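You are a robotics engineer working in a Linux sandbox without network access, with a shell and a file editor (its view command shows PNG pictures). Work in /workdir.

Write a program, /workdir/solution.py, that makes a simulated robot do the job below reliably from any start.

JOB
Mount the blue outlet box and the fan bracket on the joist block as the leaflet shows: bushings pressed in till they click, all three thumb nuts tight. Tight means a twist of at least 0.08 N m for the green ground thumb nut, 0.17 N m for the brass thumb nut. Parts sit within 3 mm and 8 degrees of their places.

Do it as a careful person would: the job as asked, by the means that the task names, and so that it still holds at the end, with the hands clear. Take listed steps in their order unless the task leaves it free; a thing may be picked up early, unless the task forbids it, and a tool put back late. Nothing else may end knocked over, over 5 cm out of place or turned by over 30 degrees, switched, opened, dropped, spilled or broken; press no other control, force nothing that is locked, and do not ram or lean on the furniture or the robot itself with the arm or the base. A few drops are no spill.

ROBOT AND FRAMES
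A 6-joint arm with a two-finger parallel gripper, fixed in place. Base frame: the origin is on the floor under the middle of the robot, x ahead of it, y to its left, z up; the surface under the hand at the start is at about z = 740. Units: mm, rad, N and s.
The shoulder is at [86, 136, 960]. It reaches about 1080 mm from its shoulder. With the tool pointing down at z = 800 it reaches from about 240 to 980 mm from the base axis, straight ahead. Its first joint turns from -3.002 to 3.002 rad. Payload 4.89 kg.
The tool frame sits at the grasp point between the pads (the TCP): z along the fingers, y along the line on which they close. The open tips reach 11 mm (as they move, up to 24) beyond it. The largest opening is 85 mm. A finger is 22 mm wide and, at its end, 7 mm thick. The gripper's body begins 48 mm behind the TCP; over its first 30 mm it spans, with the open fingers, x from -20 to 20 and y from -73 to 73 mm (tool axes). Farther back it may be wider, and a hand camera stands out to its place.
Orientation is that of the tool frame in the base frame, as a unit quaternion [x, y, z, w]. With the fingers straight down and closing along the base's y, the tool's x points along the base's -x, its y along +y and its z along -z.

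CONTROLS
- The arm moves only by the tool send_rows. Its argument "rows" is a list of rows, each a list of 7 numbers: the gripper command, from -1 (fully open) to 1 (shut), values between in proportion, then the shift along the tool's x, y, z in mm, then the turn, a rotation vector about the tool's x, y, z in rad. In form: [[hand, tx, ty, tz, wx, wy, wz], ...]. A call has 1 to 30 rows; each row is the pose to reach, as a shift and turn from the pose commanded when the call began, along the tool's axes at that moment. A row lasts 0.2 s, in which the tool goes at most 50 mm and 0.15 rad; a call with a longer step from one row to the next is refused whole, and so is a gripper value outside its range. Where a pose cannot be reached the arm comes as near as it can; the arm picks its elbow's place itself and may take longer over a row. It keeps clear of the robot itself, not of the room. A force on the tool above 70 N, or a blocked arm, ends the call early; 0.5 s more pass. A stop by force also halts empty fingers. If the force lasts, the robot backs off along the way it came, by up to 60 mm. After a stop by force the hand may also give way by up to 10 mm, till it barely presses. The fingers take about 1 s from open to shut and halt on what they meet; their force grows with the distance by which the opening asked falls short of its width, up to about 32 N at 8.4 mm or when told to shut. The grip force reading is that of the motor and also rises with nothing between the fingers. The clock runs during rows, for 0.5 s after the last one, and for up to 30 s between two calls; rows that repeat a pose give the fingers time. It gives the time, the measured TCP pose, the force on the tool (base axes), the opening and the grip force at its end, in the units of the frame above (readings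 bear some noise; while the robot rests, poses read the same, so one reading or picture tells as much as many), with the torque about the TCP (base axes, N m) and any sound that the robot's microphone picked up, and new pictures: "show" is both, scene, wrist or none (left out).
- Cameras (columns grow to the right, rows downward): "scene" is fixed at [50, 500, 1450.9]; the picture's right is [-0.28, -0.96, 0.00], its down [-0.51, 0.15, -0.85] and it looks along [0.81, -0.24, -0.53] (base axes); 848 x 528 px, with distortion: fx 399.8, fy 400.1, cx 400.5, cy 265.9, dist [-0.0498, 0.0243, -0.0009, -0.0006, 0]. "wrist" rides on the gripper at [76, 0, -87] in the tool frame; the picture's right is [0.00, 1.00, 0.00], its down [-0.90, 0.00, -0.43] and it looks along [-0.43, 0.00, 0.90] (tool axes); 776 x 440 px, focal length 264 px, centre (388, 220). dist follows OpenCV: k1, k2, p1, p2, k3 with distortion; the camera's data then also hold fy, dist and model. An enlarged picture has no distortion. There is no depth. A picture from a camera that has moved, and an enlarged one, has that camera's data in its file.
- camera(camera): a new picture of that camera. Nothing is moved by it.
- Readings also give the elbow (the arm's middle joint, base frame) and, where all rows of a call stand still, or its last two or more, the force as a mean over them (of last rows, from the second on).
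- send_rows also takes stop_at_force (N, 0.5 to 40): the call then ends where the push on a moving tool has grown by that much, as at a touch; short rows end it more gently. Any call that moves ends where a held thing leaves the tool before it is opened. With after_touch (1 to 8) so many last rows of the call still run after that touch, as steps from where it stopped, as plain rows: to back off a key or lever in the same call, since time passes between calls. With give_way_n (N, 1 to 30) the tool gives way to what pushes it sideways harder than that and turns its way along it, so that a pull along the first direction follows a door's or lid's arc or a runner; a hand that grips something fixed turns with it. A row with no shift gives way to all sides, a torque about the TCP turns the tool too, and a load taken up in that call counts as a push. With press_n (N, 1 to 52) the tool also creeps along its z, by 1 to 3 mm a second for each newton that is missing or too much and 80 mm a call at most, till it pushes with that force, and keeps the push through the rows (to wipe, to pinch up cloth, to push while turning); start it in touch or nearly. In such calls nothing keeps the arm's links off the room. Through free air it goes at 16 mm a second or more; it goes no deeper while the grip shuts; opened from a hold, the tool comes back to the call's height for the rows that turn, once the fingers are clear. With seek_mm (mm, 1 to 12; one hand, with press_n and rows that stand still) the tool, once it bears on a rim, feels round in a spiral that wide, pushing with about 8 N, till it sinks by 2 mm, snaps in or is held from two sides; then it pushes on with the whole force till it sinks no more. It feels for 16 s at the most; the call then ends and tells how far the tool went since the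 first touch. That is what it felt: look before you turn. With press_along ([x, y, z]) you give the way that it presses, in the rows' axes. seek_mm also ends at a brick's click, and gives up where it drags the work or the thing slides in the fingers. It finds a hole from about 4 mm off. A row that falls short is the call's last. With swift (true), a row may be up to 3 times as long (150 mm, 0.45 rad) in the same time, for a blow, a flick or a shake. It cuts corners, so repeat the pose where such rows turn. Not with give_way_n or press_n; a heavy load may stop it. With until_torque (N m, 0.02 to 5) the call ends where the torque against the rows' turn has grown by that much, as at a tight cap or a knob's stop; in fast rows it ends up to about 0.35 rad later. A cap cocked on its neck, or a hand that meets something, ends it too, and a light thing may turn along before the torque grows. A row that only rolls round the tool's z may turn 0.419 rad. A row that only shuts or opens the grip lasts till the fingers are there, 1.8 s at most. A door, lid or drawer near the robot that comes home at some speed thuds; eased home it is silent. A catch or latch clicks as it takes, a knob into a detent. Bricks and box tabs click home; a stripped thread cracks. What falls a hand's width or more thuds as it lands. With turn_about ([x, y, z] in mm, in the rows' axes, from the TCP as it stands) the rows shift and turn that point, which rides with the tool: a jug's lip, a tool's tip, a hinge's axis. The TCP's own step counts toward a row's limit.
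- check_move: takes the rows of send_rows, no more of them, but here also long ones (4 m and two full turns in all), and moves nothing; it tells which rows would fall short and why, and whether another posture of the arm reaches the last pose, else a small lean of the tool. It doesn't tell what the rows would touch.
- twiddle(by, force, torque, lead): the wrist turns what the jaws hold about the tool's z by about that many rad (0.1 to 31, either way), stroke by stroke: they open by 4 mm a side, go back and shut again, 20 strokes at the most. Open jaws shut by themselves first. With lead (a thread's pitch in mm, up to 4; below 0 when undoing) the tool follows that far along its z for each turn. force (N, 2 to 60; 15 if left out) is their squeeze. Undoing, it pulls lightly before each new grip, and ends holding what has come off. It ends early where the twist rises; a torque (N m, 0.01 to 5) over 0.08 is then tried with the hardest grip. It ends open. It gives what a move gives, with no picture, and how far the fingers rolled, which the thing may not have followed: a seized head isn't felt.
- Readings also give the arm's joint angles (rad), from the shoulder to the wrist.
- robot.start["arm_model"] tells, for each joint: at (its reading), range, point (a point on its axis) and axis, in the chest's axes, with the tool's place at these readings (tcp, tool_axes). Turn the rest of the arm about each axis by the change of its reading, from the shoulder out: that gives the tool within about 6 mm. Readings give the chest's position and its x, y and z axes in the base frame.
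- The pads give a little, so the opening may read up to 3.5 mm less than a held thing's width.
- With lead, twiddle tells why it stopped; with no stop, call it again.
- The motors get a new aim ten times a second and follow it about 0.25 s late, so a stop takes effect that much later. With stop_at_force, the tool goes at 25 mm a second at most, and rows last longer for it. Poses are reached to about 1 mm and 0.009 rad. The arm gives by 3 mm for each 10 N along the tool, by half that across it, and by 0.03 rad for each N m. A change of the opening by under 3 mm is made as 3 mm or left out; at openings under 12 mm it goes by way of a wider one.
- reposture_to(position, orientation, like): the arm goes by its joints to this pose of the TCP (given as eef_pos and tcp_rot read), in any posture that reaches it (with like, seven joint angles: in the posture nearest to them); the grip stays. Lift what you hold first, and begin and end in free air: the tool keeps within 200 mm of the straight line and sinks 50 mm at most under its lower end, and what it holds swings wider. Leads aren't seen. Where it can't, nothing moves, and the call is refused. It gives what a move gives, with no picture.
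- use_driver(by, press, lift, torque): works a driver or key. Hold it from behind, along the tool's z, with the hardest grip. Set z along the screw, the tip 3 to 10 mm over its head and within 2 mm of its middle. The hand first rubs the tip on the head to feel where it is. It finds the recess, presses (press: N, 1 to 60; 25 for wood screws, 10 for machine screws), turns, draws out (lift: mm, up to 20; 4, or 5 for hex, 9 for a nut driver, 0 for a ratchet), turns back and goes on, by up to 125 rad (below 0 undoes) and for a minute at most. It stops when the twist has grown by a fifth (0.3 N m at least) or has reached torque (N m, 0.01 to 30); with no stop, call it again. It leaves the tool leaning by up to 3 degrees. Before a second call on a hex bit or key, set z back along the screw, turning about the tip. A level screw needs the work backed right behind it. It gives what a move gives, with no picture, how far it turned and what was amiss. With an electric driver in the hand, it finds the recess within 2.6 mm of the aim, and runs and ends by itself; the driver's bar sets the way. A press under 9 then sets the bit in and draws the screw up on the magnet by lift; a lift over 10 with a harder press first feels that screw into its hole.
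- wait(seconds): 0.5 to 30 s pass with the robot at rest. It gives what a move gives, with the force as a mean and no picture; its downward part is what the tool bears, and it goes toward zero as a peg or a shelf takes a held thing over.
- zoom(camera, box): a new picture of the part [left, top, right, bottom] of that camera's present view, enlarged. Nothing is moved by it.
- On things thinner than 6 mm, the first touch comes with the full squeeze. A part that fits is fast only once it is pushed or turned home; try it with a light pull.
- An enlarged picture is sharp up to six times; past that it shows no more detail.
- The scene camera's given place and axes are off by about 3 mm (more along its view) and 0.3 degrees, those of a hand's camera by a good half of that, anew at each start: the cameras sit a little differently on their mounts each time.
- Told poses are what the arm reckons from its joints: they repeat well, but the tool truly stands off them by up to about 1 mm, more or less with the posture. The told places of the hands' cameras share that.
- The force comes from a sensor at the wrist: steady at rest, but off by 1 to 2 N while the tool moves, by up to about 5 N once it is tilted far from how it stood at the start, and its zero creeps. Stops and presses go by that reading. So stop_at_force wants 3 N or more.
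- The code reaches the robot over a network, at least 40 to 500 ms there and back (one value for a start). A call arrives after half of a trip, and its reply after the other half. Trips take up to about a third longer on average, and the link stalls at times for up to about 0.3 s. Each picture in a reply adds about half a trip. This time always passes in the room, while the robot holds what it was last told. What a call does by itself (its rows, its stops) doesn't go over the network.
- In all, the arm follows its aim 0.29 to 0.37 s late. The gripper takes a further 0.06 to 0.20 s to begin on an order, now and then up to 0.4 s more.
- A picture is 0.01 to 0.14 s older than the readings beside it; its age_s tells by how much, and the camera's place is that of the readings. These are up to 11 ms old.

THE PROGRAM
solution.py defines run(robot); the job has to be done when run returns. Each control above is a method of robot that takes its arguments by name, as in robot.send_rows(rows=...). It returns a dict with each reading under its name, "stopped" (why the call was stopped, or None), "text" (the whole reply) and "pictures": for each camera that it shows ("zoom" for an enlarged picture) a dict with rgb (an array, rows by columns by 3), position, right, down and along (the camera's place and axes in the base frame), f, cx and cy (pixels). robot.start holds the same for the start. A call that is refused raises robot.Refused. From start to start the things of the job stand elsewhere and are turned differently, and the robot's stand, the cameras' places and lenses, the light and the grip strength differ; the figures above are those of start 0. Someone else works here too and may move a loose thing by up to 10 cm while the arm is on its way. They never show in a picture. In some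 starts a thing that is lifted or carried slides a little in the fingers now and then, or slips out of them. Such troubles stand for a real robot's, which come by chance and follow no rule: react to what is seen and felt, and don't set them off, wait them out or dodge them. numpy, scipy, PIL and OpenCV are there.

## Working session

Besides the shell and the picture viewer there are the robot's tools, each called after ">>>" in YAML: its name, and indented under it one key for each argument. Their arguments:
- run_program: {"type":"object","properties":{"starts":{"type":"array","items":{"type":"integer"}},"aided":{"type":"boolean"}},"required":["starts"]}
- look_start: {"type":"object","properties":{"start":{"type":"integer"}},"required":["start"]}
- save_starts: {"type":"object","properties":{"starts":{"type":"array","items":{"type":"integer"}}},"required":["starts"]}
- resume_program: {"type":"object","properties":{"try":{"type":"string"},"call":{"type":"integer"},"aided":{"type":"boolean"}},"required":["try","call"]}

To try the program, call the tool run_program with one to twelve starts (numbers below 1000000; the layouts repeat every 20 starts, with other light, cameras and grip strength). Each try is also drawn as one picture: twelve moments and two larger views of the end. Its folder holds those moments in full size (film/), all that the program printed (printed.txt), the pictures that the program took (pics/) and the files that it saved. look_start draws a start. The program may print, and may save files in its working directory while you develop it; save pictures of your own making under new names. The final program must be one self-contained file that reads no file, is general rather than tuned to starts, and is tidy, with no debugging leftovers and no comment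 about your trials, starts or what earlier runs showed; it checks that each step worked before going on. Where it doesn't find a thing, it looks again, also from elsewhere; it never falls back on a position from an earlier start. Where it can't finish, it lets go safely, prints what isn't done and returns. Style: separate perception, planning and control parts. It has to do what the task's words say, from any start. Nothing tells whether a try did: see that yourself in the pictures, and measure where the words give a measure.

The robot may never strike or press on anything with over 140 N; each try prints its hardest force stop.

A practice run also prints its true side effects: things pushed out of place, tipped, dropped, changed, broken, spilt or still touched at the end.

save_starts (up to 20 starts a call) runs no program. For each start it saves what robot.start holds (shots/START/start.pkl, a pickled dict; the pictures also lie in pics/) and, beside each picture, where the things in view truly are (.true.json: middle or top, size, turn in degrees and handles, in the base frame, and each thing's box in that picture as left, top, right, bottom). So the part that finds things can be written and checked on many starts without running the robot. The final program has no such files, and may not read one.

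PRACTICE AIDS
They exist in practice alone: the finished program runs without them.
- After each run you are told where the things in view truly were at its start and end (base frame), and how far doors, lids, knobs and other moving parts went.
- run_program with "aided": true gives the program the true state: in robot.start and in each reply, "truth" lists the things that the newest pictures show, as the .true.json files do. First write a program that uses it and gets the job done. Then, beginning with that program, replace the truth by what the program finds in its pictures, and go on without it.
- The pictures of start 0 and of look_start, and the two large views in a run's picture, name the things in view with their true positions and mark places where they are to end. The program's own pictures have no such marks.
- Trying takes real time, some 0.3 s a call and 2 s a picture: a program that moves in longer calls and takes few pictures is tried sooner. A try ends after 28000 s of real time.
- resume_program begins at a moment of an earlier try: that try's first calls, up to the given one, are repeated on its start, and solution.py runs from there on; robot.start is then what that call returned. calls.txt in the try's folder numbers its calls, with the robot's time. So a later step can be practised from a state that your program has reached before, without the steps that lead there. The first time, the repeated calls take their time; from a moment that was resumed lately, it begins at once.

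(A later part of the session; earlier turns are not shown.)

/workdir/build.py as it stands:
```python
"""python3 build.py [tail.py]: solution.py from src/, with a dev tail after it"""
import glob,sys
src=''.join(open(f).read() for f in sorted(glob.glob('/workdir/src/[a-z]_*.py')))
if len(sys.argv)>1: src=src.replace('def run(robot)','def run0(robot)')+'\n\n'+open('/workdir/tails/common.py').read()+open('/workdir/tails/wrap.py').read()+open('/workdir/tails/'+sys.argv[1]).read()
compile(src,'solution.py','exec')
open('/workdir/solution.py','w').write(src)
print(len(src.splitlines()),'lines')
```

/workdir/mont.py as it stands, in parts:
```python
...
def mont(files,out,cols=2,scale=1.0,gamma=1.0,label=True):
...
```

>>> resume_program:
  try: "042_start139"
  call: 214

```text
start 139: the program ran to its end; ended at 1129 s after 127 calls; force stops 0; side effects: none; picture: runs/044_start139/film.png
truly, at the start (base frame, mm): blue outlet box middle [748.0, 63.0, 768.0], turned 61.0 degrees; steel spacer middle [435.0, -39.0, 758.0], turned -171.0 degrees; rubber isolator middle [756.0, -485.0, 744.0], turned 78.0 degrees; wide washer middle [628.0, -520.0, 759.0], turned -90.0 degrees; steel spacer middle [570.0, 150.0, 758.0], turned -154.0 degrees; rubber isolator middle [456.0, -441.0, 744.0], turned -30.0 degrees; wide washer middle [568.0, -520.0, 759.0], turned -90.0 degrees; ball seat bracket middle [730.0, -606.0, 774.0], turned 107.0 degrees; green ground thumb nut middle [554.0, -129.0, 756.0], turned -165.0 degrees; cable bushing middle [573.0, -84.0, 758.0], turned 19.0 degrees; brass thumb nut middle [628.0, -585.0, 756.0], turned 90.0 degrees; cable bushing middle [594.0, -32.0, 758.0], turned -4.0 degrees; brass thumb nut middle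 [568.0, -585.0, 756.0], turned 90.0 degrees; joist block middle [598.0, -290.0, 803.0], turned -90.0 degrees; grey kit board middle [623.0, -290.0, 751.0], turned -90.0 degrees
truly, at the end (base frame, mm): blue outlet box middle [598.0, -290.0, 814.0], turned 91.0 degrees; steel spacer middle [435.0, -39.0, 758.0], turned -171.0 degrees; rubber isolator middle [756.0, -485.0, 744.0], turned 78.0 degrees; wide washer middle [628.0, -520.0, 759.0], turned -90.0 degrees; steel spacer middle [570.0, 150.0, 758.0], turned -154.0 degrees; rubber isolator middle [456.0, -441.0, 744.0], turned -30.0 degrees; wide washer middle [568.0, -520.0, 759.0], turned -90.0 degrees; ball seat bracket middle [730.0, -606.0, 774.0], turned 107.0 degrees; green ground thumb nut middle [598.0, -290.0, 810.0], turned 114.0 degrees; cable bushing middle [626.0, -261.0, 801.0], turned -163.0 degrees; brass thumb nut middle [628.0, -585.0, 756.0], turned 90.0 degrees; cable bushing middle [571.0, -319.0, 801.0], turned -38.0 degrees; brass thumb nut middle [568.0, -585.0, 756.0], turned 90.0 degrees; joist block middle [599.0, -290.0, 803.0], turned -90.0 degrees; grey kit board middle [623.0, -290.0, 751.0], turned -90.0 degrees; outlet box leaflet middle [886.0, -264.0, 873.0], turned -90.0 degrees
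ped in row 8: the force on the tool changed by as much as was asked; the commanded pose now lies on the ro
   [288] send_rows {} 4 p [571.3, -319.3, 834.2] F [-3.6, 3.3, 25.1] T [0.1, 0.02, 0.0] o 11.3 3.4 mean force: [-4.01, 3.57, 24.97] | heard: snap
   [289] send_rows {} 9 p [570.7, -318.5, 847.1] F [-0.2, 0.0, -0.9] T [0.0, -0.06, -0.02] o 13.6 0.0 stopped in row 5: the held thing left the tool; the commanded pose is now the measured one
Trying again: the move was cut short: stopped in row 5: the held thing left the tool; the commanded pose is now the measured one.
  check [21, 22] [-0.44 -0.1   0.03] T0.3 Y0.4 sup 0.75 in block [-27.18 -28.62  -3.  ]
   [299] send_rows {'stop_at_force': 4} 8 p [571.1, -318.8, 834.4] F [-0.4, -0.4, -0.4] T [0.05, -0.1, 0.0] o 13.6 0.1 stopped in row 8: the force on the tool changed by as much as was asked; the commanded pose now lies on the ro
  check [23, 24] [-0.25 -0.23  0.2 ] T0.2 Y-0.0 sup 0.64 in block [-27.4  -28.66  -2.84]
## saved step2 at call 304, pics 27, t=1042.1
===== 3 cable bushing real 347s
  block [25, 26] [0.03 0.1  0.  ] T0.0 Y0.0 sup 0.89 box [-0.29  0.02  0.39] T0.2 Y-178.9
  inspect [27, 28] cable bushing [572.8 -83.5 758.7] [572.83 -83.53 749.66] T0.0 Y-0.8 sure 0.77 hover 0.6 guesses [0, 0]
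  grasp lean 0 tilt 0 facing 48 open 28.2+12 probe 0.0 at [572.83 -83.53 782.77]
  held 29 [ 0.3   0.15 33.1 ] was [ 0.15 -0.   33.04] rot [-0.14 -0.2   0.  ] sup 0.72 free [ 0.33  0.19 33.06] [-0.04 -0.2   3.49] open 28.3
  held 30 [ 0.26  0.19 33.16] was [ 0.3   0.15 33.1 ] rot [ 0.05 -0.03  0.  ] sup 0.73 free [ 0.33  0.22 33.06] [ 0.16 -0.01 -0.55] open 28.3
  drift 31 [ 0.45  0.05 -0.  ] sup 0.83
  height 11.87 lateral [-0.08  0.25]
   [325] send_rows {'stop_at_force': 6} 10 p [625.2, -261.0, 826.8] F [0.0, -0.3, 1.0] T [0.03, -0.06, -0.01] o 28.3 36.4 stopped in row 10: the force on the tool changed by as much as was asked; the commanded pose now lies on the r
  height 1.57 lateral [-0.18  0.05]
   [332] send_rows {'stop_at_force': 4} 8 p [626.5, -261.2, 835.5] F [0.0, -0.3, 0.7] T [0.03, -0.04, -0.02] o 13.1 0.1 stopped in row 8: the force on the tool changed by as much as was asked; the commanded pose now lies on the ro
   [334] send_rows {} 4 p [626.5, -261.3, 834.3] F [-2.7, 0.7, 15.0] T [0.05, 0.05, -0.01] o 13.1 0.5 mean force: [-2.65, 0.75, 14.92] | heard: snap
  check [32, 33] [ 0.12 -0.28  0.4 ] T0.2 Y0.2 sup 0.59 in block [27.32 28.73 -2.5 ]
## saved step3 at call 339, pics 36, t=1123.6
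DONE
```

```bash
cd /workdir; cut -c1-330 runs/044_start139/printed.txt | head -34
```

```text
===== 2 cable bushing real 4s
  block [1, 2] [ 0.4  -0.28  0.  ] T0.0 Y0.2 sup 0.87 box [-0.13 -0.17  0.29] T0.2 Y-178.7
  inspect [3, 4] cable bushing [ 575.6 -284.5  812.8] [ 567.92 -289.17  812.24] T86.4 Y30.4 sure 0.00 hover -1.3 guesses [90, 145]
  scan 1 ([np.float64(-19.545643348382896)], [np.float64(-5.318958146211514)], np.float64(0.0)) {}
  cand cable bushing [ 514. -307.  765.] T102 0.28
  inspect [5, 6] cable bushing [ 504.1 -301.9  763.1] [ 497.39 -301.93  757.14] T48.6 Y-0.0 sure 0.03 hover 1.4 guesses [108, 49]
  at block [7, 8, 9, 10]
  cand cable bushing [ 573. -314.  797.] T90 0.48
  inspect [11, 12] cable bushing [ 573.5 -315.8  806.9] [ 579.44 -309.38  804.68] T75.9 Y-151.7 sure 0.72 hover -0.3 guesses [90, 48]
  inspect [13, 14] cable bushing [ 573.4 -315.7  807. ] [ 579.3  -309.33  804.8 ] T75.8 Y-140.5 sure 0.71 hover -0.2 guesses [90, 47]
  grasp lean 78 tilt 2 facing 47 open 28.2+6 probe 0.0 at [ 571.88 -317.29  827.83]
  held 15 [-12.03   0.21  22.58] was [-12.15   0.    22.69] rot [-0.31 -0.47  0.  ] sup 0.68 free [-11.81   0.3   22.09] [-0.1  -0.99 -2.56] open 27.6
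  set_down 255
   [257] send_rows {'stop_at_force': 3} 24 p [380.1, -319.3, 764.5] F [-0.8, 1.4, -0.1] T [-0.17, 0.0, 0.05] o 27.6 35.9 stopped in row 24: the force on the tool changed by as much as was asked; the commanded pose now lies on the r
  set down done 259
  inspect [16, 17] cable bushing [ 373.2 -318.2  749.4] [ 373.24 -318.19  740.37] T0.0 Y-0.2 sure 0.73 hover 0.4 guesses [0, 0]
  grasp lean 0 tilt 0 facing -38 open 28.2+12 probe 0.0 at [ 373.24 -318.19  773.48]
  held 18 [-0.66  0.17 32.76] was [-0.69 -0.   33.03] rot [-0.15 -0.09 -0.  ] sup 0.67 free [-0.64  0.24 32.72] [ 0.09 -0.13  3.41] open 28.1
  held 19 [-0.65  0.19 32.73] was [-0.66  0.17 32.76] rot [ 0.05 -0.03  0.  ] sup 0.72 free [-0.57  0.24 32.65] [0.24 0.04 3.22] open 28.1
  drift 20 [ 0.09 -0.22 -0.  ] sup 0.60
  height 12.15 lateral [ 0.04 -0.09]
   [277] send_rows {'stop_at_force': 6} 10 p [571.7, -318.3, 826.3] F [-0.4, -0.4, 0.5] T [0.07, -0.07, -0.01] o 28.1 36.1 stopped in row 10: the force on the tool changed by as much as was asked; the commanded pose now lies on the r
  height 1.55 lateral [0.54 0.01]
   [285] send_rows {'stop_at_force': 4} 8 p [570.7, -318.6, 835.5] F [-0.4, -0.4, 0.5] T [0.04, -0.1, 0.0] o 13.1 0.1 stopped in row 8: the force on the tool changed by as much as was asked; the commanded pose now lies on the ro
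   [288] send_rows {} 4 p [571.3, -319.3, 834.2] F [-3.6, 3.3, 25.1] T [0.1, 0.02, 0.0] o 11.3 3.4 mean force: [-4.01, 3.57, 24.97] | heard: snap
   [289] send_rows {} 9 p [570.7, -318.5, 847.1] F [-0.2, 0.0, -0.9] T [0.0, -0.06, -0.02] o 13.6 0.0 stopped in row 5: the held thing left the tool; the commanded pose is now the measured one
Trying again: the move was cut short: stopped in row 5: the held thing left the tool; the commanded pose is now the measured one.
  check [21, 22] [-0.44 -0.1   0.03] T0.3 Y0.4 sup 0.75 in block [-27.18 -28.62  -3.  ]
   [299] send_rows {'stop_at_force': 4} 8 p [571.1, -318.8, 834.4] F [-0.4, -0.4, -0.4] T [0.05, -0.1, 0.0] o 13.6 0.1 stopped in row 8: the force on the tool changed by as much as was asked; the commanded pose now lies on the ro
  check [23, 24] [-0.25 -0.23  0.2 ] T0.2 Y-0.0 sup 0.64 in block [-27.4  -28.66  -2.84]
## saved step2 at call 304, pics 27, t=1042.1
===== 3 cable bushing real 347s
  block [25, 26] [0.03 0.1  0.  ] T0.0 Y0.0 sup 0.89 box [-0.29  0.02  0.39] T0.2 Y-178.9
  inspect [27, 28] cable bushing [572.8 -83.5 758.7] [572.83 -83.53 749.66] T0.0 Y-0.8 sure 0.77 hover 0.6 guesses [0, 0]
```

```bash
cd /workdir; python3 build.py; awk 'length>100{print FILENAME": "FNR}' solution.py; python3 - <<'E'
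import ast,re,collections
src=open('/workdir/solution.py').read(); t=ast.parse(src)
names=collections.Counter(re.findall(r'[A-Za-z_][A-Za-z_0-9]*',src))
for n in ast.walk(t):
    if isinstance(n,(ast.FunctionDef,ast.ClassDef)) and names[n.name]<2: print('unused def',n.name)
    if isinstance(n,ast.Name) and isinstance(n.ctx,ast.Store) and names[n.id]<2: print('unused name',n.id,n.lineno)
    if isinstance(n,(ast.Import,ast.ImportFrom)):
        for a in n.names:
            if names[(a.asname or a.name).split('.')[0]]<2: print('unused import',a.name)
for f in ast.walk(t):
    if isinstance(f,ast.FunctionDef):
        st={n.id for n in ast.walk(f) if isinstance(n,ast.Name) and isinstance(n.ctx,ast.Store)}|{a.arg for a in f.args.args}
        ld={n.id for n in ast.walk(f) if isinstance(n,ast.Name) and isinstance(n.ctx,ast.Load)}
        u=st-ld-{'_','self'}
        if u: print('unused local',f.name,u)
E
grep -n "open(\|pickle\|truth\|print(" solution.py; sed -n 1,40p solution.py; cp solution.py final_v1.py
```

```text
2279 lines
unused def run
unused local outline {'eye', 'step'}
2234:                print(f'Looking again: {trouble}.')
2253:                print(f'Trying again: {trouble}.')
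2271:        print('All parts are mounted; the bushings have clicked and the nuts are tight.')
2274:        print(f'Stopped: {trouble}. Not mounted: {missing}.')
2279:        print(f'The hand could not stand back: {trouble}.')
"""Mounts the outlet box and the fan bracket on the joist block, in the leaflet's order.

Parts of this file: geometry and part models, perception, planning, control, the job.
Lengths are in mm and angles in rad; a pose is a 4 x 4 matrix.
"""
from collections import namedtuple
from contextlib import suppress
from functools import lru_cache
from itertools import product

import cv2
import numpy as np
from scipy import ndimage
from scipy.spatial.transform import Rotation

# ======================================================================================
# Geometry
# ======================================================================================

X, Y, Z = np.eye(3)
DEG = np.pi / 180


def unit(v):
    v = np.asarray(v, float)
    return v / np.maximum(np.linalg.norm(v, axis=-1, keepdims=True), 1e-12)


def length(v):
    return float(np.linalg.norm(v))


def angle_between(a, b):
    return float(np.arccos(np.clip(unit(a) @ unit(b), -1, 1)))


def wrap(angle):
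    return (angle + np.pi) % (2 * np.pi) - np.pi
```

>>> run_program:
  starts: [218,219,212,214]

```text
start 218: the program ran to its end; ended at 2253 s after 619 calls; force stops 0; side effects: none; picture: runs/045_start218/film.png
truly, at the start (base frame, mm): blue outlet box middle [686.0, -29.0, 768.0], turned 99.0 degrees; steel spacer middle [581.0, -7.0, 767.0], turned 5.0 degrees; rubber isolator middle [582.0, -471.0, 753.0], turned 150.0 degrees; wide washer middle [628.0, -520.0, 759.0], turned -90.0 degrees; steel spacer middle [798.0, 51.0, 758.0], turned -102.0 degrees; rubber isolator middle [526.0, -662.0, 750.0], turned -177.0 degrees; wide washer middle [568.0, -520.0, 759.0], turned -90.0 degrees; ball seat bracket middle [701.0, -525.0, 774.0], turned -90.0 degrees; green ground thumb nut middle [812.0, -26.0, 748.0], turned -118.0 degrees; cable bushing middle [664.0, 103.0, 749.0], turned -85.0 degrees; brass thumb nut middle [628.0, -585.0, 756.0], turned 90.0 degrees; cable bushing middle [518.0, -51.0, 758.0], turned -85.0 degrees; brass thumb nut middle [568.0, -585.0, 756.0], turned 90.0 degrees
truly, at the end (base frame, mm): blue outlet box middle [600.0, -289.0, 814.0], turned 91.0 degrees; steel spacer middle [558.0, -248.0, 816.0], turned -45.0 degrees; wide washer middle [642.0, -331.0, 847.0], turned -58.0 degrees; steel spacer middle [642.0, -331.0, 816.0], turned -147.0 degrees; wide washer middle [558.0, -248.0, 847.0], turned -51.0 degrees; ball seat bracket middle [600.0, -289.0, 868.0], turned -45.0 degrees; green ground thumb nut middle [600.0, -289.0, 810.0], turned -134.0 degrees; cable bushing middle [628.0, -260.0, 801.0], turned -42.0 degrees; brass thumb nut middle [642.0, -331.0, 855.0], turned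 92.0 degrees; cable bushing middle [573.0, -318.0, 801.0], turned -29.0 degrees; brass thumb nut middle [558.0, -247.0, 855.0], turned 139.0 degrees; joist block middle [600.0, -289.0, 803.0], turned -90.0 degrees; grey kit board middle [623.0, -290.0, 751.0], turned -90.0 degrees; outlet box leaflet middle [902.0, -285.0, 873.0], turned -92.0 degrees
Trying again: the move was cut short: stopped in row 16: the held thing left the tool; the commanded pose is now the measured one.
Trying again: the move was cut short: stopped in row 6: the held thing left the tool; the commanded pose is now the measured one.
All parts are mounted; the bushings have clicked and the nuts are tight.

start 219: the program ran to its end; ended at 1864 s after 609 calls; force stops 0; side effects: none; picture: runs/045_start219/film.png
truly, at the start (base frame, mm): blue outlet box middle [748.0, 63.0, 768.0], turned 61.0 degrees; steel spacer middle [435.0, -39.0, 758.0], turned -171.0 degrees; rubber isolator middle [756.0, -485.0, 744.0], turned 78.0 degrees; wide washer middle [628.0, -520.0, 759.0], turned -90.0 degrees; steel spacer middle [570.0, 150.0, 758.0], turned -154.0 degrees; rubber isolator middle [456.0, -441.0, 744.0], turned -30.0 degrees; wide washer middle [568.0, -520.0, 759.0], turned -90.0 degrees; ball seat bracket middle [730.0, -606.0, 774.0], turned 107.0 degrees; green ground thumb nut middle [554.0, -129.0, 756.0], turned -165.0 degrees; cable bushing middle [573.0, -84.0, 758.0], turned 19.0 degrees; brass thumb nut middle [628.0, -585.0, 756.0], turned 90.0 degrees; cable bushing middle [594.0, -32.0, 758.0], turned -4.0 degrees; brass thumb nut middle [568.0, -585.0, 756.0], turned 90.0 degrees
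truly, at the end (base frame, mm): blue outlet box middle [598.0, -290.0, 814.0], turned 91.0 degrees; steel spacer middle [641.0, -332.0, 816.0], turned 133.0 degrees; rubber isolator middle [557.0, -248.0, 838.0], turned 88.0 degrees; wide washer middle [640.0, -333.0, 847.0], turned -125.0 degrees; steel spacer middle [557.0, -247.0, 816.0], turned 154.0 degrees; wide washer middle [556.0, -247.0, 847.0], turned -64.0 degrees; ball seat bracket middle [600.0, -290.0, 868.0], turned -45.0 degrees; green ground thumb nut middle [598.0, -290.0, 810.0], turned 116.0 degrees; cable bushing middle [626.0, -262.0, 801.0], turned 16.0 degrees; brass thumb nut middle [640.0, -332.0, 855.0], turned 82.0 degrees; cable bushing middle [571.0, -319.0, 801.0], turned -136.0 degrees; brass thumb nut middle [556.0, -248.0, 855.0], turned 84.0 degrees; joist block middle [598.0, -290.0, 803.0], turned -90.0 degrees; grey kit board middle [623.0, -290.0, 751.0], turned -90.0 degrees; outlet box leaflet middle [886.0, -264.0, 873.0], turned -90.0 degrees
Trying again: the blue outlet box has moved.
All parts are mounted; the bushings have clicked and the nuts are tight.

start 212: the program ran to its end; ended at 1819 s after 556 calls; force stops 0; side effects: none; picture: runs/045_start212/film.png
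truly, at the start (base frame, mm): blue outlet box middle [618.0, -78.0, 768.0], turned -90.0 degrees; steel spacer middle [610.0, 116.0, 758.0], turned 101.0 degrees; rubber isolator middle [513.0, -626.0, 753.0], turned -166.0 degrees; wide washer middle [578.0, -520.0, 759.0], turned -90.0 degrees; steel spacer middle [661.0, -332.0, 767.0], turned 81.0 degrees; rubber isolator middle [350.0, -604.0, 744.0], turned -114.0 degrees; wide washer middle [518.0, -520.0, 759.0], turned -90.0 degrees; ball seat bracket middle [626.0, -659.0, 772.0], turned 6.0 degrees; green ground thumb nut middle [558.0, 50.0, 756.0], turned 25.0 degrees; cable bushing middle [470.0, 60.0, 758.0], turned 80.0 degrees; brass thumb nut middle [578.0, -585.0, 756.0], turned 90.0 degrees; cable bushing middle [479.0, -97.0, 758.0], turned -178.0 degrees; brass thumb nut middle [518.0, -585.0, 756.0], turned 90.0 degrees
truly, at the end (base frame, mm): blue outlet box middle [549.0, -289.0, 814.0], turned -89.0 degrees; steel spacer middle [591.0, -332.0, 816.0], turned 51.0 degrees; rubber isolator middle [507.0, -247.0, 838.0], turned -134.0 degrees; wide washer middle [590.0, -331.0, 847.0], turned -76.0 degrees; steel spacer middle [507.0, -248.0, 816.0], turned 110.0 degrees; wide washer middle [506.0, -248.0, 847.0], turned -66.0 degrees; ball seat bracket middle [549.0, -290.0, 868.0], turned -45.0 degrees; green ground thumb nut middle [549.0, -289.0, 810.0], turned -8.0 degrees; cable bushing middle [576.0, -261.0, 801.0], turned 115.0 degrees; brass thumb nut middle [591.0, -332.0, 855.0], turned 98.0 degrees; cable bushing middle [521.0, -318.0, 801.0], turned -120.0 degrees; brass thumb nut middle [507.0, -248.0, 855.0], turned 88.0 degrees; joist block middle [549.0, -290.0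, 803.0], turned -90.0 degrees; grey kit board middle [573.0, -290.0, 751.0], turned -90.0 degrees; outlet box leaflet middle [851.0, -319.0, 873.0], turned -91.0 degrees
All parts are mounted; the bushings have clicked and the nuts are tight.

start 214: the program ran to its end; ended at 1840 s after 610 calls; force stops 0; side effects: none; picture: runs/045_start214/film.png
truly, at the start (base frame, mm): blue outlet box middle [624.0, -16.0, 768.0], turned -175.0 degrees; steel spacer middle [506.0, 182.0, 758.0], turned 75.0 degrees; rubber isolator middle [440.0, -264.0, 744.0], turned -11.0 degrees; wide washer middle [578.0, -470.0, 759.0], turned -90.0 degrees; steel spacer middle [437.0, -204.0, 758.0], turned 83.0 degrees; rubber isolator middle [460.0, -479.0, 753.0], turned 85.0 degrees; wide washer middle [518.0, -470.0, 759.0], turned -90.0 degrees; ball seat bracket middle [685.0, -512.0, 774.0], turned 171.0 degrees; green ground thumb nut middle [560.0, 99.0, 756.0], turned 116.0 degrees; cable bushing middle [679.0, 116.0, 758.0], turned -103.0 degrees; brass thumb nut middle [578.0, -535.0, 756.0], turned 90.0 degrees; cable bushing middle [471.0, 80.0, 758.0], turned 63.0 degrees; brass thumb nut middle [518.0, -535.0, 756.0], turned 90.0 degrees
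truly, at the end (base frame, mm): blue outlet box middle [548.0, -240.0, 814.0], turned 91.0 degrees; steel spacer middle [507.0, -199.0, 816.0], turned 54.0 degrees; wide washer middle [590.0, -282.0, 847.0], turned -58.0 degrees; steel spacer middle [590.0, -283.0, 816.0], turned 57.0 degrees; wide washer middle [506.0, -198.0, 847.0], turned -99.0 degrees; ball seat bracket middle [549.0, -241.0, 868.0], turned -45.0 degrees; green ground thumb nut middle [548.0, -240.0, 810.0], turned 78.0 degrees; cable bushing middle [575.0, -212.0, 801.0], turned -71.0 degrees; brass thumb nut middle [590.0, -282.0, 855.0], turned 86.0 degrees; cable bushing middle [520.0, -268.0, 801.0], turned 93.0 degrees; brass thumb nut middle [506.0, -198.0, 855.0], turned 111.0 degrees; joist block middle [548.0, -240.0, 803.0], turned -90.0 degrees; grey kit board middle [573.0, -240.0, 751.0], turned -90.0 degrees; outlet box leaflet middle [839.0, -219.0, 873.0], turned -85.0 degrees
Trying again: the move was cut short: stopped in row 15: the held thing left the tool; the commanded pose is now the measured one.
Trying again: the rubber isolator is not in the fingers.
All parts are mounted; the bushings have clicked and the nuts are tight.
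```

View /workdir/runs/045_start218/film.png

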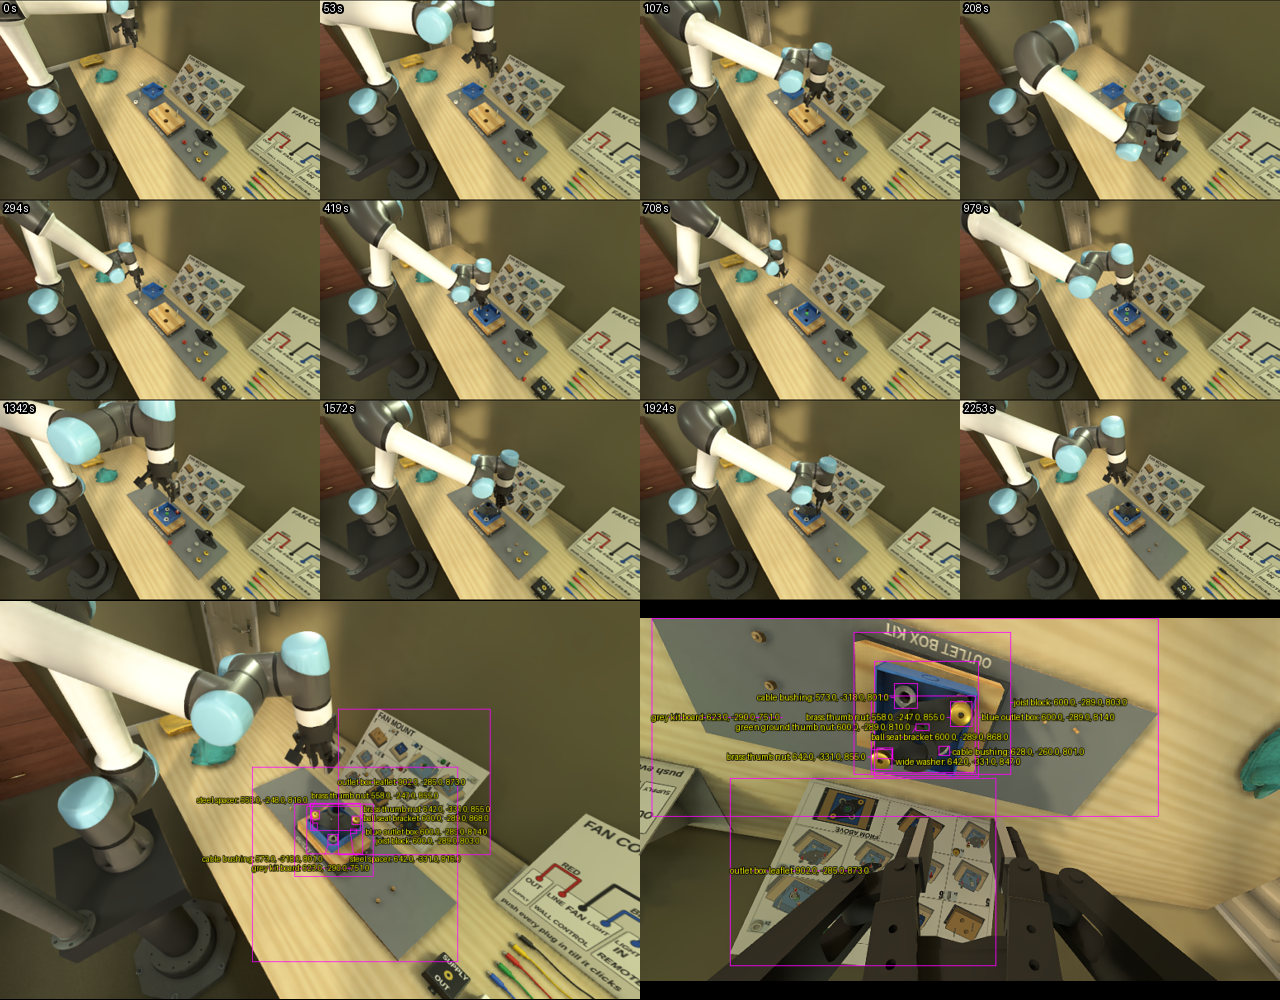

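```bash
cd /workdir; ls runs/045_start218 runs/045_start218/film; ls runs/045_start218/pics | tail -8; cat runs/045_start218/printed.txt
```

```text
runs/045_start218:
calls.txt
film
film.png
pics
printed.txt
solution.py

runs/045_start218/film:
00_0s.png
01_53s.png
02_107s.png
03_208s.png
04_294s.png
05_419s.png
06_708s.png
07_979s.png
08_1342s.png
09_1572s.png
10_1924s.png
11_2253s.png
645_zoom.json
645_zoom.png
647_zoom.json
647_zoom.png
671_zoom.json
671_zoom.png
673_zoom.json
673_zoom.png
Trying again: the move was cut short: stopped in row 16: the held thing left the tool; the commanded pose is now the measured one.
Trying again: the move was cut short: stopped in row 6: the held thing left the tool; the commanded pose is now the measured one.
All parts are mounted; the bushings have clicked and the nuts are tight.
```

>>> run_program:
  starts: [200,203,207,208]

```text
start 200: the program ran to its end; ended at 2438 s after 718 calls; force stops 0; side effects: none; picture: runs/046_start200/film.png
truly, at the start (base frame, mm): blue outlet box middle [507.0, 129.0, 767.0], turned 61.0 degrees; steel spacer middle [789.0, 45.0, 758.0], turned 123.0 degrees; rubber isolator middle [667.0, -656.0, 744.0], turned -35.0 degrees; wide washer middle [628.0, -470.0, 759.0], turned -90.0 degrees; steel spacer middle [522.0, -51.0, 767.0], turned -66.0 degrees; rubber isolator middle [411.0, -477.0, 744.0], turned 60.0 degrees; wide washer middle [568.0, -470.0, 759.0], turned -90.0 degrees; ball seat bracket middle [760.0, -517.0, 772.0], turned 15.0 degrees; green ground thumb nut middle [640.0, 178.0, 748.0], turned 108.0 degrees; cable bushing middle [723.0, -190.0, 758.0], turned 106.0 degrees; brass thumb nut middle [628.0, -535.0, 756.0], turned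 90.0 degrees; cable bushing middle [776.0, 118.0, 749.0], turned 58.0 degrees; brass thumb nut middle [568.0, -535.0, 756.0], turned 90.0 degrees; joist block middle [598.0, -240.0, 803.0], turned -90.0 degrees; grey kit board middle [623.0, -240.0, 751.0], turned -90.0 degrees
truly, at the end (base frame, mm): blue outlet box middle [598.0, -240.0, 814.0], turned 91.0 degrees; wide washer middle [640.0, -281.0, 847.0], turned -73.0 degrees; steel spacer middle [556.0, -199.0, 816.0], turned -35.0 degrees; rubber isolator middle [556.0, -198.0, 838.0], turned 93.0 degrees; wide washer middle [556.0, -198.0, 847.0], turned -67.0 degrees; ball seat bracket middle [599.0, -240.0, 868.0], turned -45.0 degrees; green ground thumb nut middle [598.0, -240.0, 810.0], turned 88.0 degrees; cable bushing middle [625.0, -211.0, 801.0], turned 163.0 degrees; brass thumb nut middle [640.0, -282.0, 855.0], turned 86.0 degrees; cable bushing middle [570.0, -269.0, 801.0], turned -167.0 degrees; brass thumb nut middle [556.0, -198.0, 855.0], turned 108.0 degrees; joist block middle [598.0, -240.0, 803.0], turned -90.0 degrees; grey kit board middle [623.0, -240.0, 751.0], turned -90.0 degrees; outlet box leaflet middle [897.0, -213.0, 873.0], turned -87.0 degrees
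Trying again: the move was cut short: stopped in row 6: the held thing left the tool; the commanded pose is now the measured one.
Trying again: the move was cut short: stopped in row 18: the held thing left the tool; the commanded pose is now the measured one.
Trying again: the move was cut short: stopped in row 6: the held thing left the tool; the commanded pose is now the measured one.
Trying again: the move was cut short: stopped in row 6: the held thing left the tool; the commanded pose is now the measured one.
Trying again: the move was cut short: stopped in row 5: the held thing left the tool; the commanded pose is now the measured one.
Trying again: the move was cut short: stopped in row 6: the held thing left the tool; the commanded pose is now the measured one.
All parts are mounted; the bushings have clicked and the nuts are tight.

start 203: the program ran to its end; ended at 1929 s after 579 calls; force stops 1, the hardest at 70 N; side effects: none; picture: runs/046_start203/film.png
truly, at the start (base frame, mm): blue outlet box middle [618.0, 22.0, 768.0], turned -90.0 degrees; steel spacer middle [464.0, -51.0, 767.0], turned 177.0 degrees; rubber isolator middle [534.0, -375.0, 753.0], turned -43.0 degrees; wide washer middle [578.0, -420.0, 759.0], turned -90.0 degrees; steel spacer middle [544.0, 221.0, 758.0], turned -51.0 degrees; rubber isolator middle [391.0, -362.0, 744.0], turned -149.0 degrees; wide washer middle [518.0, -420.0, 759.0], turned -90.0 degrees; ball seat bracket middle [681.0, -503.0, 774.0], turned -60.0 degrees; green ground thumb nut middle [528.0, 11.0, 756.0], turned -79.0 degrees; cable bushing middle [494.0, 199.0, 749.0], turned -100.0 degrees; brass thumb nut middle [578.0, -485.0, 756.0], turned 90.0 degrees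; cable bushing middle [755.0, 228.0, 749.0], turned -64.0 degrees; brass thumb nut middle [518.0, -485.0, 756.0], turned 90.0 degrees; joist block middle [548.0, -190.0, 803.0], turned -90.0 degrees; grey kit board middle [573.0, -190.0, 751.0], turned -90.0 degrees; outlet box leaflet middle [865.0, -219.0, 873.0], turned -90.0 degrees
truly, at the end (base frame, mm): blue outlet box middle [548.0, -189.0, 814.0], turned -89.0 degrees; steel spacer middle [591.0, -231.0, 816.0], turned 137.0 degrees; wide washer middle [590.0, -231.0, 847.0], turned -63.0 degrees; steel spacer middle [505.0, -149.0, 816.0], turned -66.0 degrees; wide washer middle [505.0, -148.0, 847.0], turned -71.0 degrees; ball seat bracket middle [547.0, -190.0, 868.0], turned -45.0 degrees; green ground thumb nut middle [548.0, -189.0, 810.0], turned -114.0 degrees; cable bushing middle [521.0, -218.0, 801.0], turned -58.0 degrees; brass thumb nut middle [590.0, -232.0, 855.0], turned 106.0 degrees; cable bushing middle [576.0, -161.0, 801.0], turned 142.0 degrees; brass thumb nut middle [505.0, -148.0, 855.0], turned 105.0 degrees; joist block middle [548.0, -190.0, 803.0], turned -90.0 degrees; grey kit board middle [573.0, -190.0, 751.0], turned -90.0 degrees; outlet box leaflet middle [865.0, -219.0, 873.0], turned -90.0 degrees
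Trying again: the cable bushing has moved.
All parts are mounted; the bushings have clicked and the nuts are tight.

start 207: the program ran to its end; ended at 2234 s after 724 calls; force stops 0; side effects: none; picture: runs/046_start207/film.png
truly, at the start (base frame, mm): blue outlet box middle [585.0, 181.0, 764.0], turned -29.0 degrees; steel spacer middle [721.0, 125.0, 758.0], turned -158.0 degrees; rubber isolator middle [486.0, -429.0, 753.0], turned -111.0 degrees; wide washer middle [578.0, -470.0, 759.0], turned -90.0 degrees; steel spacer middle [454.0, -214.0, 767.0], turned 24.0 degrees; rubber isolator middle [401.0, -358.0, 744.0], turned -28.0 degrees; wide washer middle [518.0, -470.0, 759.0], turned -90.0 degrees; ball seat bracket middle [701.0, -537.0, 773.0], turned 39.0 degrees; green ground thumb nut middle [341.0, -33.0, 748.0], turned -38.0 degrees; cable bushing middle [485.0, -99.0, 758.0], turned 74.0 degrees; brass thumb nut middle [578.0, -535.0, 756.0], turned 90.0 degrees; cable bushing middle [632.0, 64.0, 758.0], turned 168.0 degrees; brass thumb nut middle [518.0, -535.0, 756.0], turned 90.0 degrees; joist block middle [548.0, -240.0, 803.0], turned -90.0 degrees; grey kit board middle [573.0, -240.0, 751.0], turned -90.0 degrees; outlet box leaflet middle [833.0, -207.0, 873.0], turned -96.0 degrees
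truly, at the end (base frame, mm): blue outlet box middle [549.0, -240.0, 814.0], turned -88.0 degrees; steel spacer middle [507.0, -198.0, 816.0], turned -159.0 degrees; wide washer middle [590.0, -282.0, 847.0], turned -75.0 degrees; wide washer middle [507.0, -198.0, 847.0], turned -60.0 degrees; ball seat bracket middle [548.0, -240.0, 868.0], turned -45.0 degrees; green ground thumb nut middle [549.0, -240.0, 810.0], turned -66.0 degrees; cable bushing middle [521.0, -269.0, 801.0], turned 176.0 degrees; brass thumb nut middle [591.0, -282.0, 855.0], turned 91.0 degrees; cable bushing middle [576.0, -211.0, 801.0], turned -116.0 degrees; brass thumb nut middle [507.0, -198.0, 855.0], turned 99.0 degrees; joist block middle [549.0, -240.0, 803.0], turned -90.0 degrees; grey kit board middle [573.0, -240.0, 751.0], turned -90.0 degrees; outlet box leaflet middle [833.0, -207.0, 873.0], turned -96.0 degrees
Trying again: the move was cut short: stopped in row 14: the held thing left the tool; the commanded pose is now the measured one.
Trying again: the cable bushing has turned in the fingers.
Trying again: the move was cut short: stopped in row 6: the held thing left the tool; the commanded pose is now the measured one.
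Trying again: the move was cut short: stopped in row 7: the held thing left the tool; the commanded pose is now the measured one.
Trying again: the move was cut short: stopped in row 12: the held thing left the tool; the commanded pose is now the measured one.
All parts are mounted; the bushings have clicked and the nuts are tight.

start 208: the program ran to its end; ended at 1949 s after 603 calls; force stops 0; side effects: none; picture: runs/046_start208/film.png
truly, at the start (base frame, mm): blue outlet box middle [618.0, -128.0, 768.0], turned -90.0 degrees; steel spacer middle [722.0, -145.0, 758.0], turned -170.0 degrees; rubber isolator middle [640.0, -739.0, 744.0], turned -97.0 degrees; wide washer middle [578.0, -570.0, 759.0], turned -90.0 degrees; steel spacer middle [482.0, -492.0, 767.0], turned 134.0 degrees; rubber isolator middle [715.0, -263.0, 744.0], turned -137.0 degrees; wide washer middle [518.0, -570.0, 759.0], turned -90.0 degrees; ball seat bracket middle [668.0, -578.0, 774.0], turned 77.0 degrees; green ground thumb nut middle [435.0, -216.0, 748.0], turned -129.0 degrees; cable bushing middle [556.0, 104.0, 749.0], turned -83.0 degrees; brass thumb nut middle [578.0, -635.0, 756.0], turned 90.0 degrees; cable bushing middle [519.0, -65.0, 758.0], turned -122.0 degrees; brass thumb nut middle [518.0, -635.0, 756.0], turned 90.0 degrees; joist block middle [548.0, -340.0, 803.0], turned -90.0 degrees; grey kit board middle [573.0, -340.0, 751.0], turned -90.0 degrees
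truly, at the end (base frame, mm): blue outlet box middle [549.0, -340.0, 814.0], turned -88.0 degrees; steel spacer middle [591.0, -383.0, 816.0], turned 163.0 degrees; wide washer middle [590.0, -382.0, 847.0], turned -71.0 degrees; steel spacer middle [506.0, -298.0, 816.0], turned 174.0 degrees; wide washer middle [506.0, -298.0, 847.0], turned -62.0 degrees; ball seat bracket middle [548.0, -340.0, 868.0], turned -45.0 degrees; green ground thumb nut middle [549.0, -340.0, 810.0], turned -145.0 degrees; cable bushing middle [576.0, -311.0, 801.0], turned 145.0 degrees; brass thumb nut middle [591.0, -382.0, 855.0], turned 99.0 degrees; cable bushing middle [521.0, -369.0, 801.0], turned 64.0 degrees; brass thumb nut middle [507.0, -298.0, 855.0], turned 90.0 degrees; joist block middle [549.0, -340.0, 803.0], turned -90.0 degrees; grey kit board middle [573.0, -340.0, 751.0], turned -90.0 degrees; outlet box leaflet middle [847.0, -318.0, 873.0], turned -91.0 degrees
All parts are mounted; the bushings have clicked and the nuts are tight.
```

```bash
cd /workdir; head -3 runs/046_start200/calls.txt; grep -v "send_rows$\|zoom$\|camera$" runs/046_start200/calls.txt | head -20; ls runs/046_start200/pics/*.png | wc -l; cat runs/046_start200/pics/$(ls runs/046_start200/pics | grep json | tail -1); cat mont.py
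```

```text
1 0.2 s camera
2 7.9 s send_rows
3 8.4 s zoom
151 543.1 s twiddle
160 615.8 s twiddle
164 676.9 s twiddle
650 2025.6 s twiddle
662 2102.6 s twiddle
665 2163.7 s twiddle
696 2284.2 s twiddle
704 2355.5 s twiddle
709 2418.2 s twiddle
231
{"position": [478.7, -226.3, 1008.8], "right": [-0.3427, 0.9394, 0.0025], "down": [0.7241, 0.2625, 0.6378], "along": [0.5985, 0.2204, -0.7702], "f": 1380.5, "cx": 385.4, "cy": 502.9, "age_s": 0.033}import cv2,glob,numpy as np,sys
def mont(files,out,cols=2,scale=1.0,gamma=1.0,label=True):
    ims=[]
    for f in files:
        im=cv2.imread(f) if isinstance(f,str) else f
        if gamma!=1: im=(255*(im/255.)**gamma).astype(np.uint8)
        if scale!=1: im=cv2.resize(im,None,fx=scale,fy=scale,interpolation=cv2.INTER_AREA)
        im=np.ascontiguousarray(im)
        if label and isinstance(f,str): cv2.putText(im,f.split('/')[-1][:-4],(3,14),0,0.5,(255,255,255),1)
        ims.append(im)
    h=max(i.shape[0] for i in ims); w=max(i.shape[1] for i in ims)
    ims=[cv2.copyMakeBorder(i,0,h-i.shape[0],0,w-i.shape[1],cv2.BORDER_CONSTANT) for i in ims]
    while len(ims)%cols: ims.append(ims[0]*0)
    cv2.imwrite(out,np.vstack([np.hstack(ims[i:i+cols]) for i in range(0,len(ims),cols)]))
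```

```bash
cd /workdir; cat > sheet.py <<'E'
import sys,glob
from mont import mont
fs=sorted(glob.glob(f'runs/{sys.argv[1]}/pics/*.png')); a,b=int(sys.argv[2]),int(sys.argv[3])
fs=[f for f in fs if a<=int(f.split('/')[-1][:3])<=b]
print(len(fs)); mont(fs[:100],'/tmp/m.png',10 if len(fs)>48 else 8 if len(fs)>24 else 4,0.22 if len(fs)>48 else 0.27 if len(fs)>24 else 0.5,0.8)
E
python3 sheet.py 046_start200 110 430
```

```text
91
```

View /tmp/m.png

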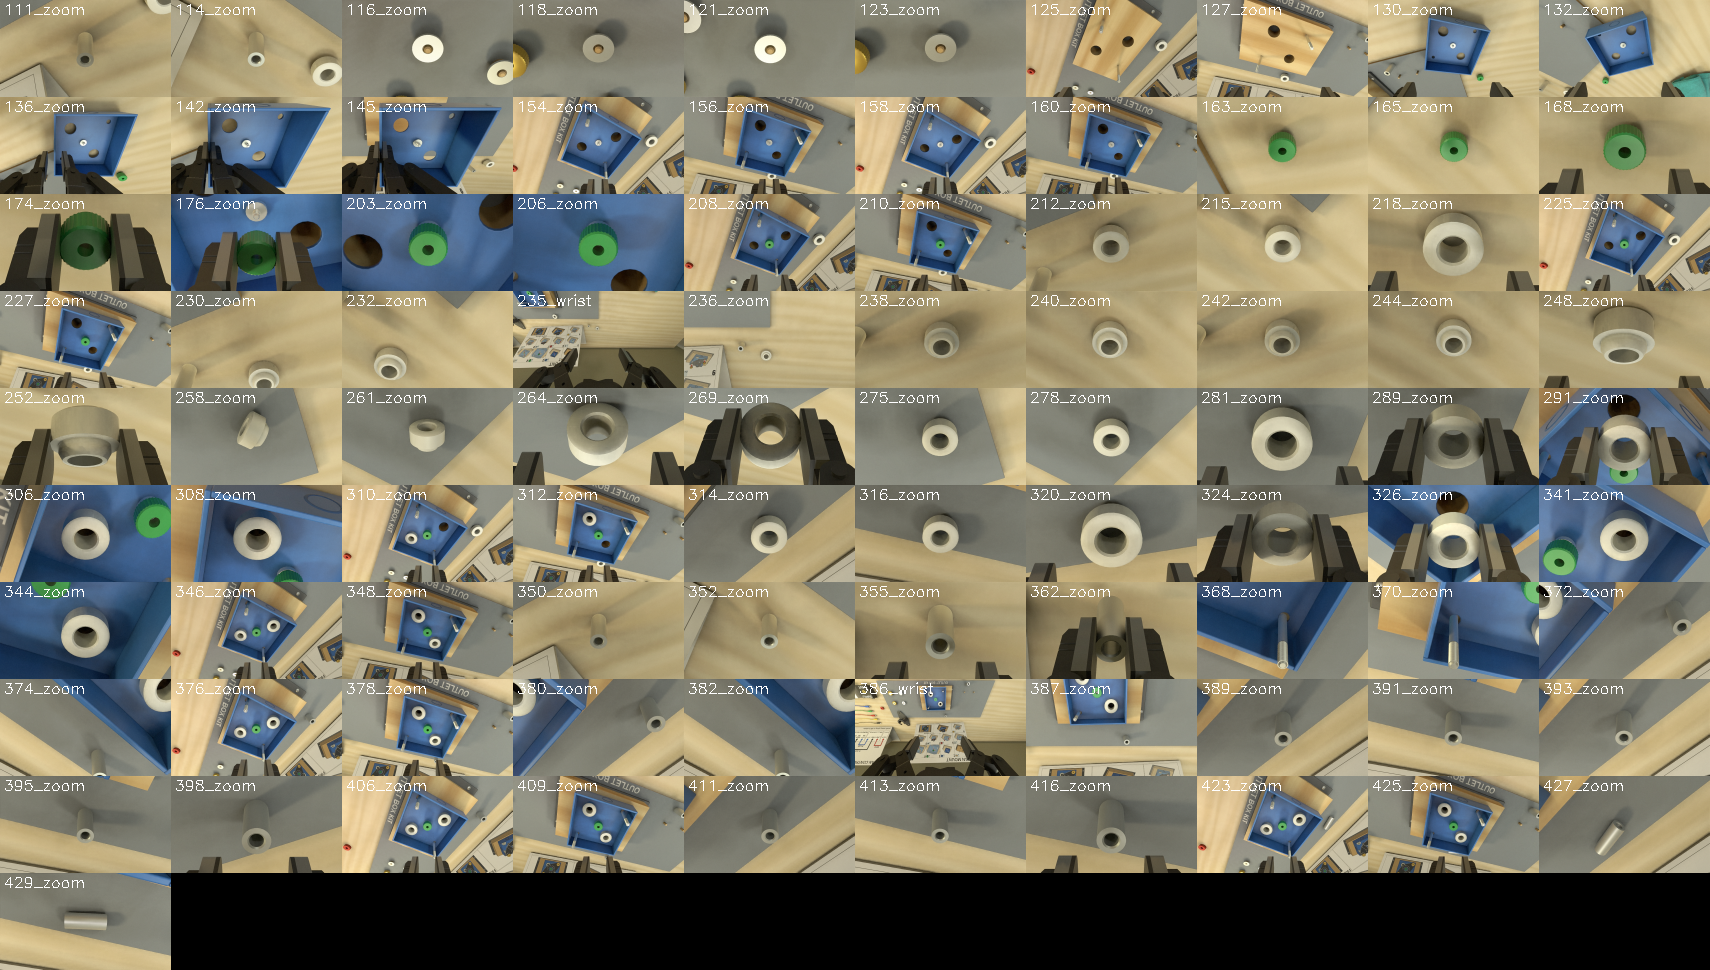

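```bash
cd /workdir; grep -l "passed its limit" runs/*/printed.txt; grep -h -B3 "passed its limit" runs/02[5-9]*/printed.txt runs/03*/printed.txt runs/04*/printed.txt | cut -c1-260 | head -60
```

```text
runs/026_start102/printed.txt
runs/031_start120/printed.txt
runs/042_start156/printed.txt
  height 4.56 lateral [-0.27 -0.2 ]
   [153] twiddle {'by': 12, 'force': 15, 'torque': 0.125, 'lead': 0.8} 0 p [547.8, -189.9, 833.7] F [0.2, 0.3, -0.1] T [-0.05, 0.03, 0.01] o 28.9 0.0 mean force: [-0.24, 0.19, -0.13] | fingers rolled: 12.008 | strokes: 5
   [161] twiddle {'by': 15, 'force': 15, 'torque': 0.125, 'lead': 0.2} 0 p [547.1, -190.3, 829.2] F [-0.6, 0.0, 0.1] T [0.0, -0.09, 0.01] o 28.5 0.1 mean force: [-0.39, 0.04, 0.12] | fingers rolled: 14.992 | strokes: 6
   [165] twiddle {'by': 15, 'force': 15, 'torque': 0.125, 'lead': 0.2} 0 p [545.2, -190.3, 832.4] F [1.1, 0.0, 0.3] T [-0.02, -0.06, 0.06] o 18.9 36.3 mean force: [-0.9, -0.39, 0.83] | stops so far: 1, the hardest at 70 N | stopped: the force on the tool passe
--
  block [27, 28] [-0.14  0.07  0.  ] T0.0 Y-0.0 sup 0.85 box [-0.24  0.91  0.59] T0.1 Y0.4
  inspect [29, 30] wide washer [ 587.9 -434.7  749.5] [ 587.87 -434.66  748.49] T0.0 Y-0.0 sure 0.74 hover 0.1 guesses [0, 0]
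  grasp lean 0 tilt 0 facing 26 open 22.0+12 probe 3.0 at [ 587.87 -434.66  774.51]
   [607] send_rows {} 3 p [588.0, -435.0, 775.1] F [-0.9, 1.0, 5.9] T [-0.05, -0.09, -0.05] o 12.5 0.0 mean force: [-0.95, 1.28, 6.73] | stops so far: 1, the hardest at 70 N | stopped in row 1: the force on the tool passed its limit at 70 N (the readings are f
--
  block [51, 52] [-0.06  0.03  0.  ] T0.0 Y-0.0 sup 0.85 box [-0.29  0.86  0.59] T0.0 Y0.4
  inspect [53, 54] wide washer [ 592.9 -438.9  750.2] [ 592.87 -438.86  749.23] T0.0 Y-0.0 sure 0.72 hover 0.9 guesses [0, 0]
  grasp lean 0 tilt 0 facing 91 open 22.0+12 probe 3.0 at [ 592.87 -438.86  775.25]
   [697] send_rows {} 3 p [593.1, -438.5, 774.8] F [-1.1, 0.3, 4.3] T [-0.03, -0.07, -0.06] o 12.5 0.6 mean force: [-0.87, 0.63, 3.03] | stops so far: 2, the hardest at 70 N | stopped in row 1: the force on the tool passed its limit at 70 N (the readings are f
--
  inspect [214, 215] wide washer [ 526.5 -382.4  749.5] [ 526.53 -382.41  748.5 ] T0.0 Y0.0 sure 0.73 hover 0.0 guesses [0, 0]
  grasp lean 20 tilt 20 facing -75 open 22.0+8 probe 5.0 at [ 526.41 -381.97  777.31]
   [784] send_rows {'stop_at_force': 3} 10 p [526.6, -382.6, 774.9] F [0.5, 0.1, -0.5] T [0.01, 0.05, 0.01] o 31.3 0.1 stopped in row 10: the force on the tool changed by as much as was asked; the commanded pose now lies on the r
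   [786] send_rows {} 3 p [525.6, -382.7, 775.3] F [-0.2, 0.7, 0.2] T [0.01, 0.0, 0.0] o 20.7 42.5 mean force: [-0.59, -0.49, 6.71] | stops so far: 1, the hardest at 70 N | stopped in row 3: the force on the tool passed its limit at 70 N (the readings are from
```

```bash
cd /workdir; python3 sheet.py 046_start203 100 640
```

```text
143
```

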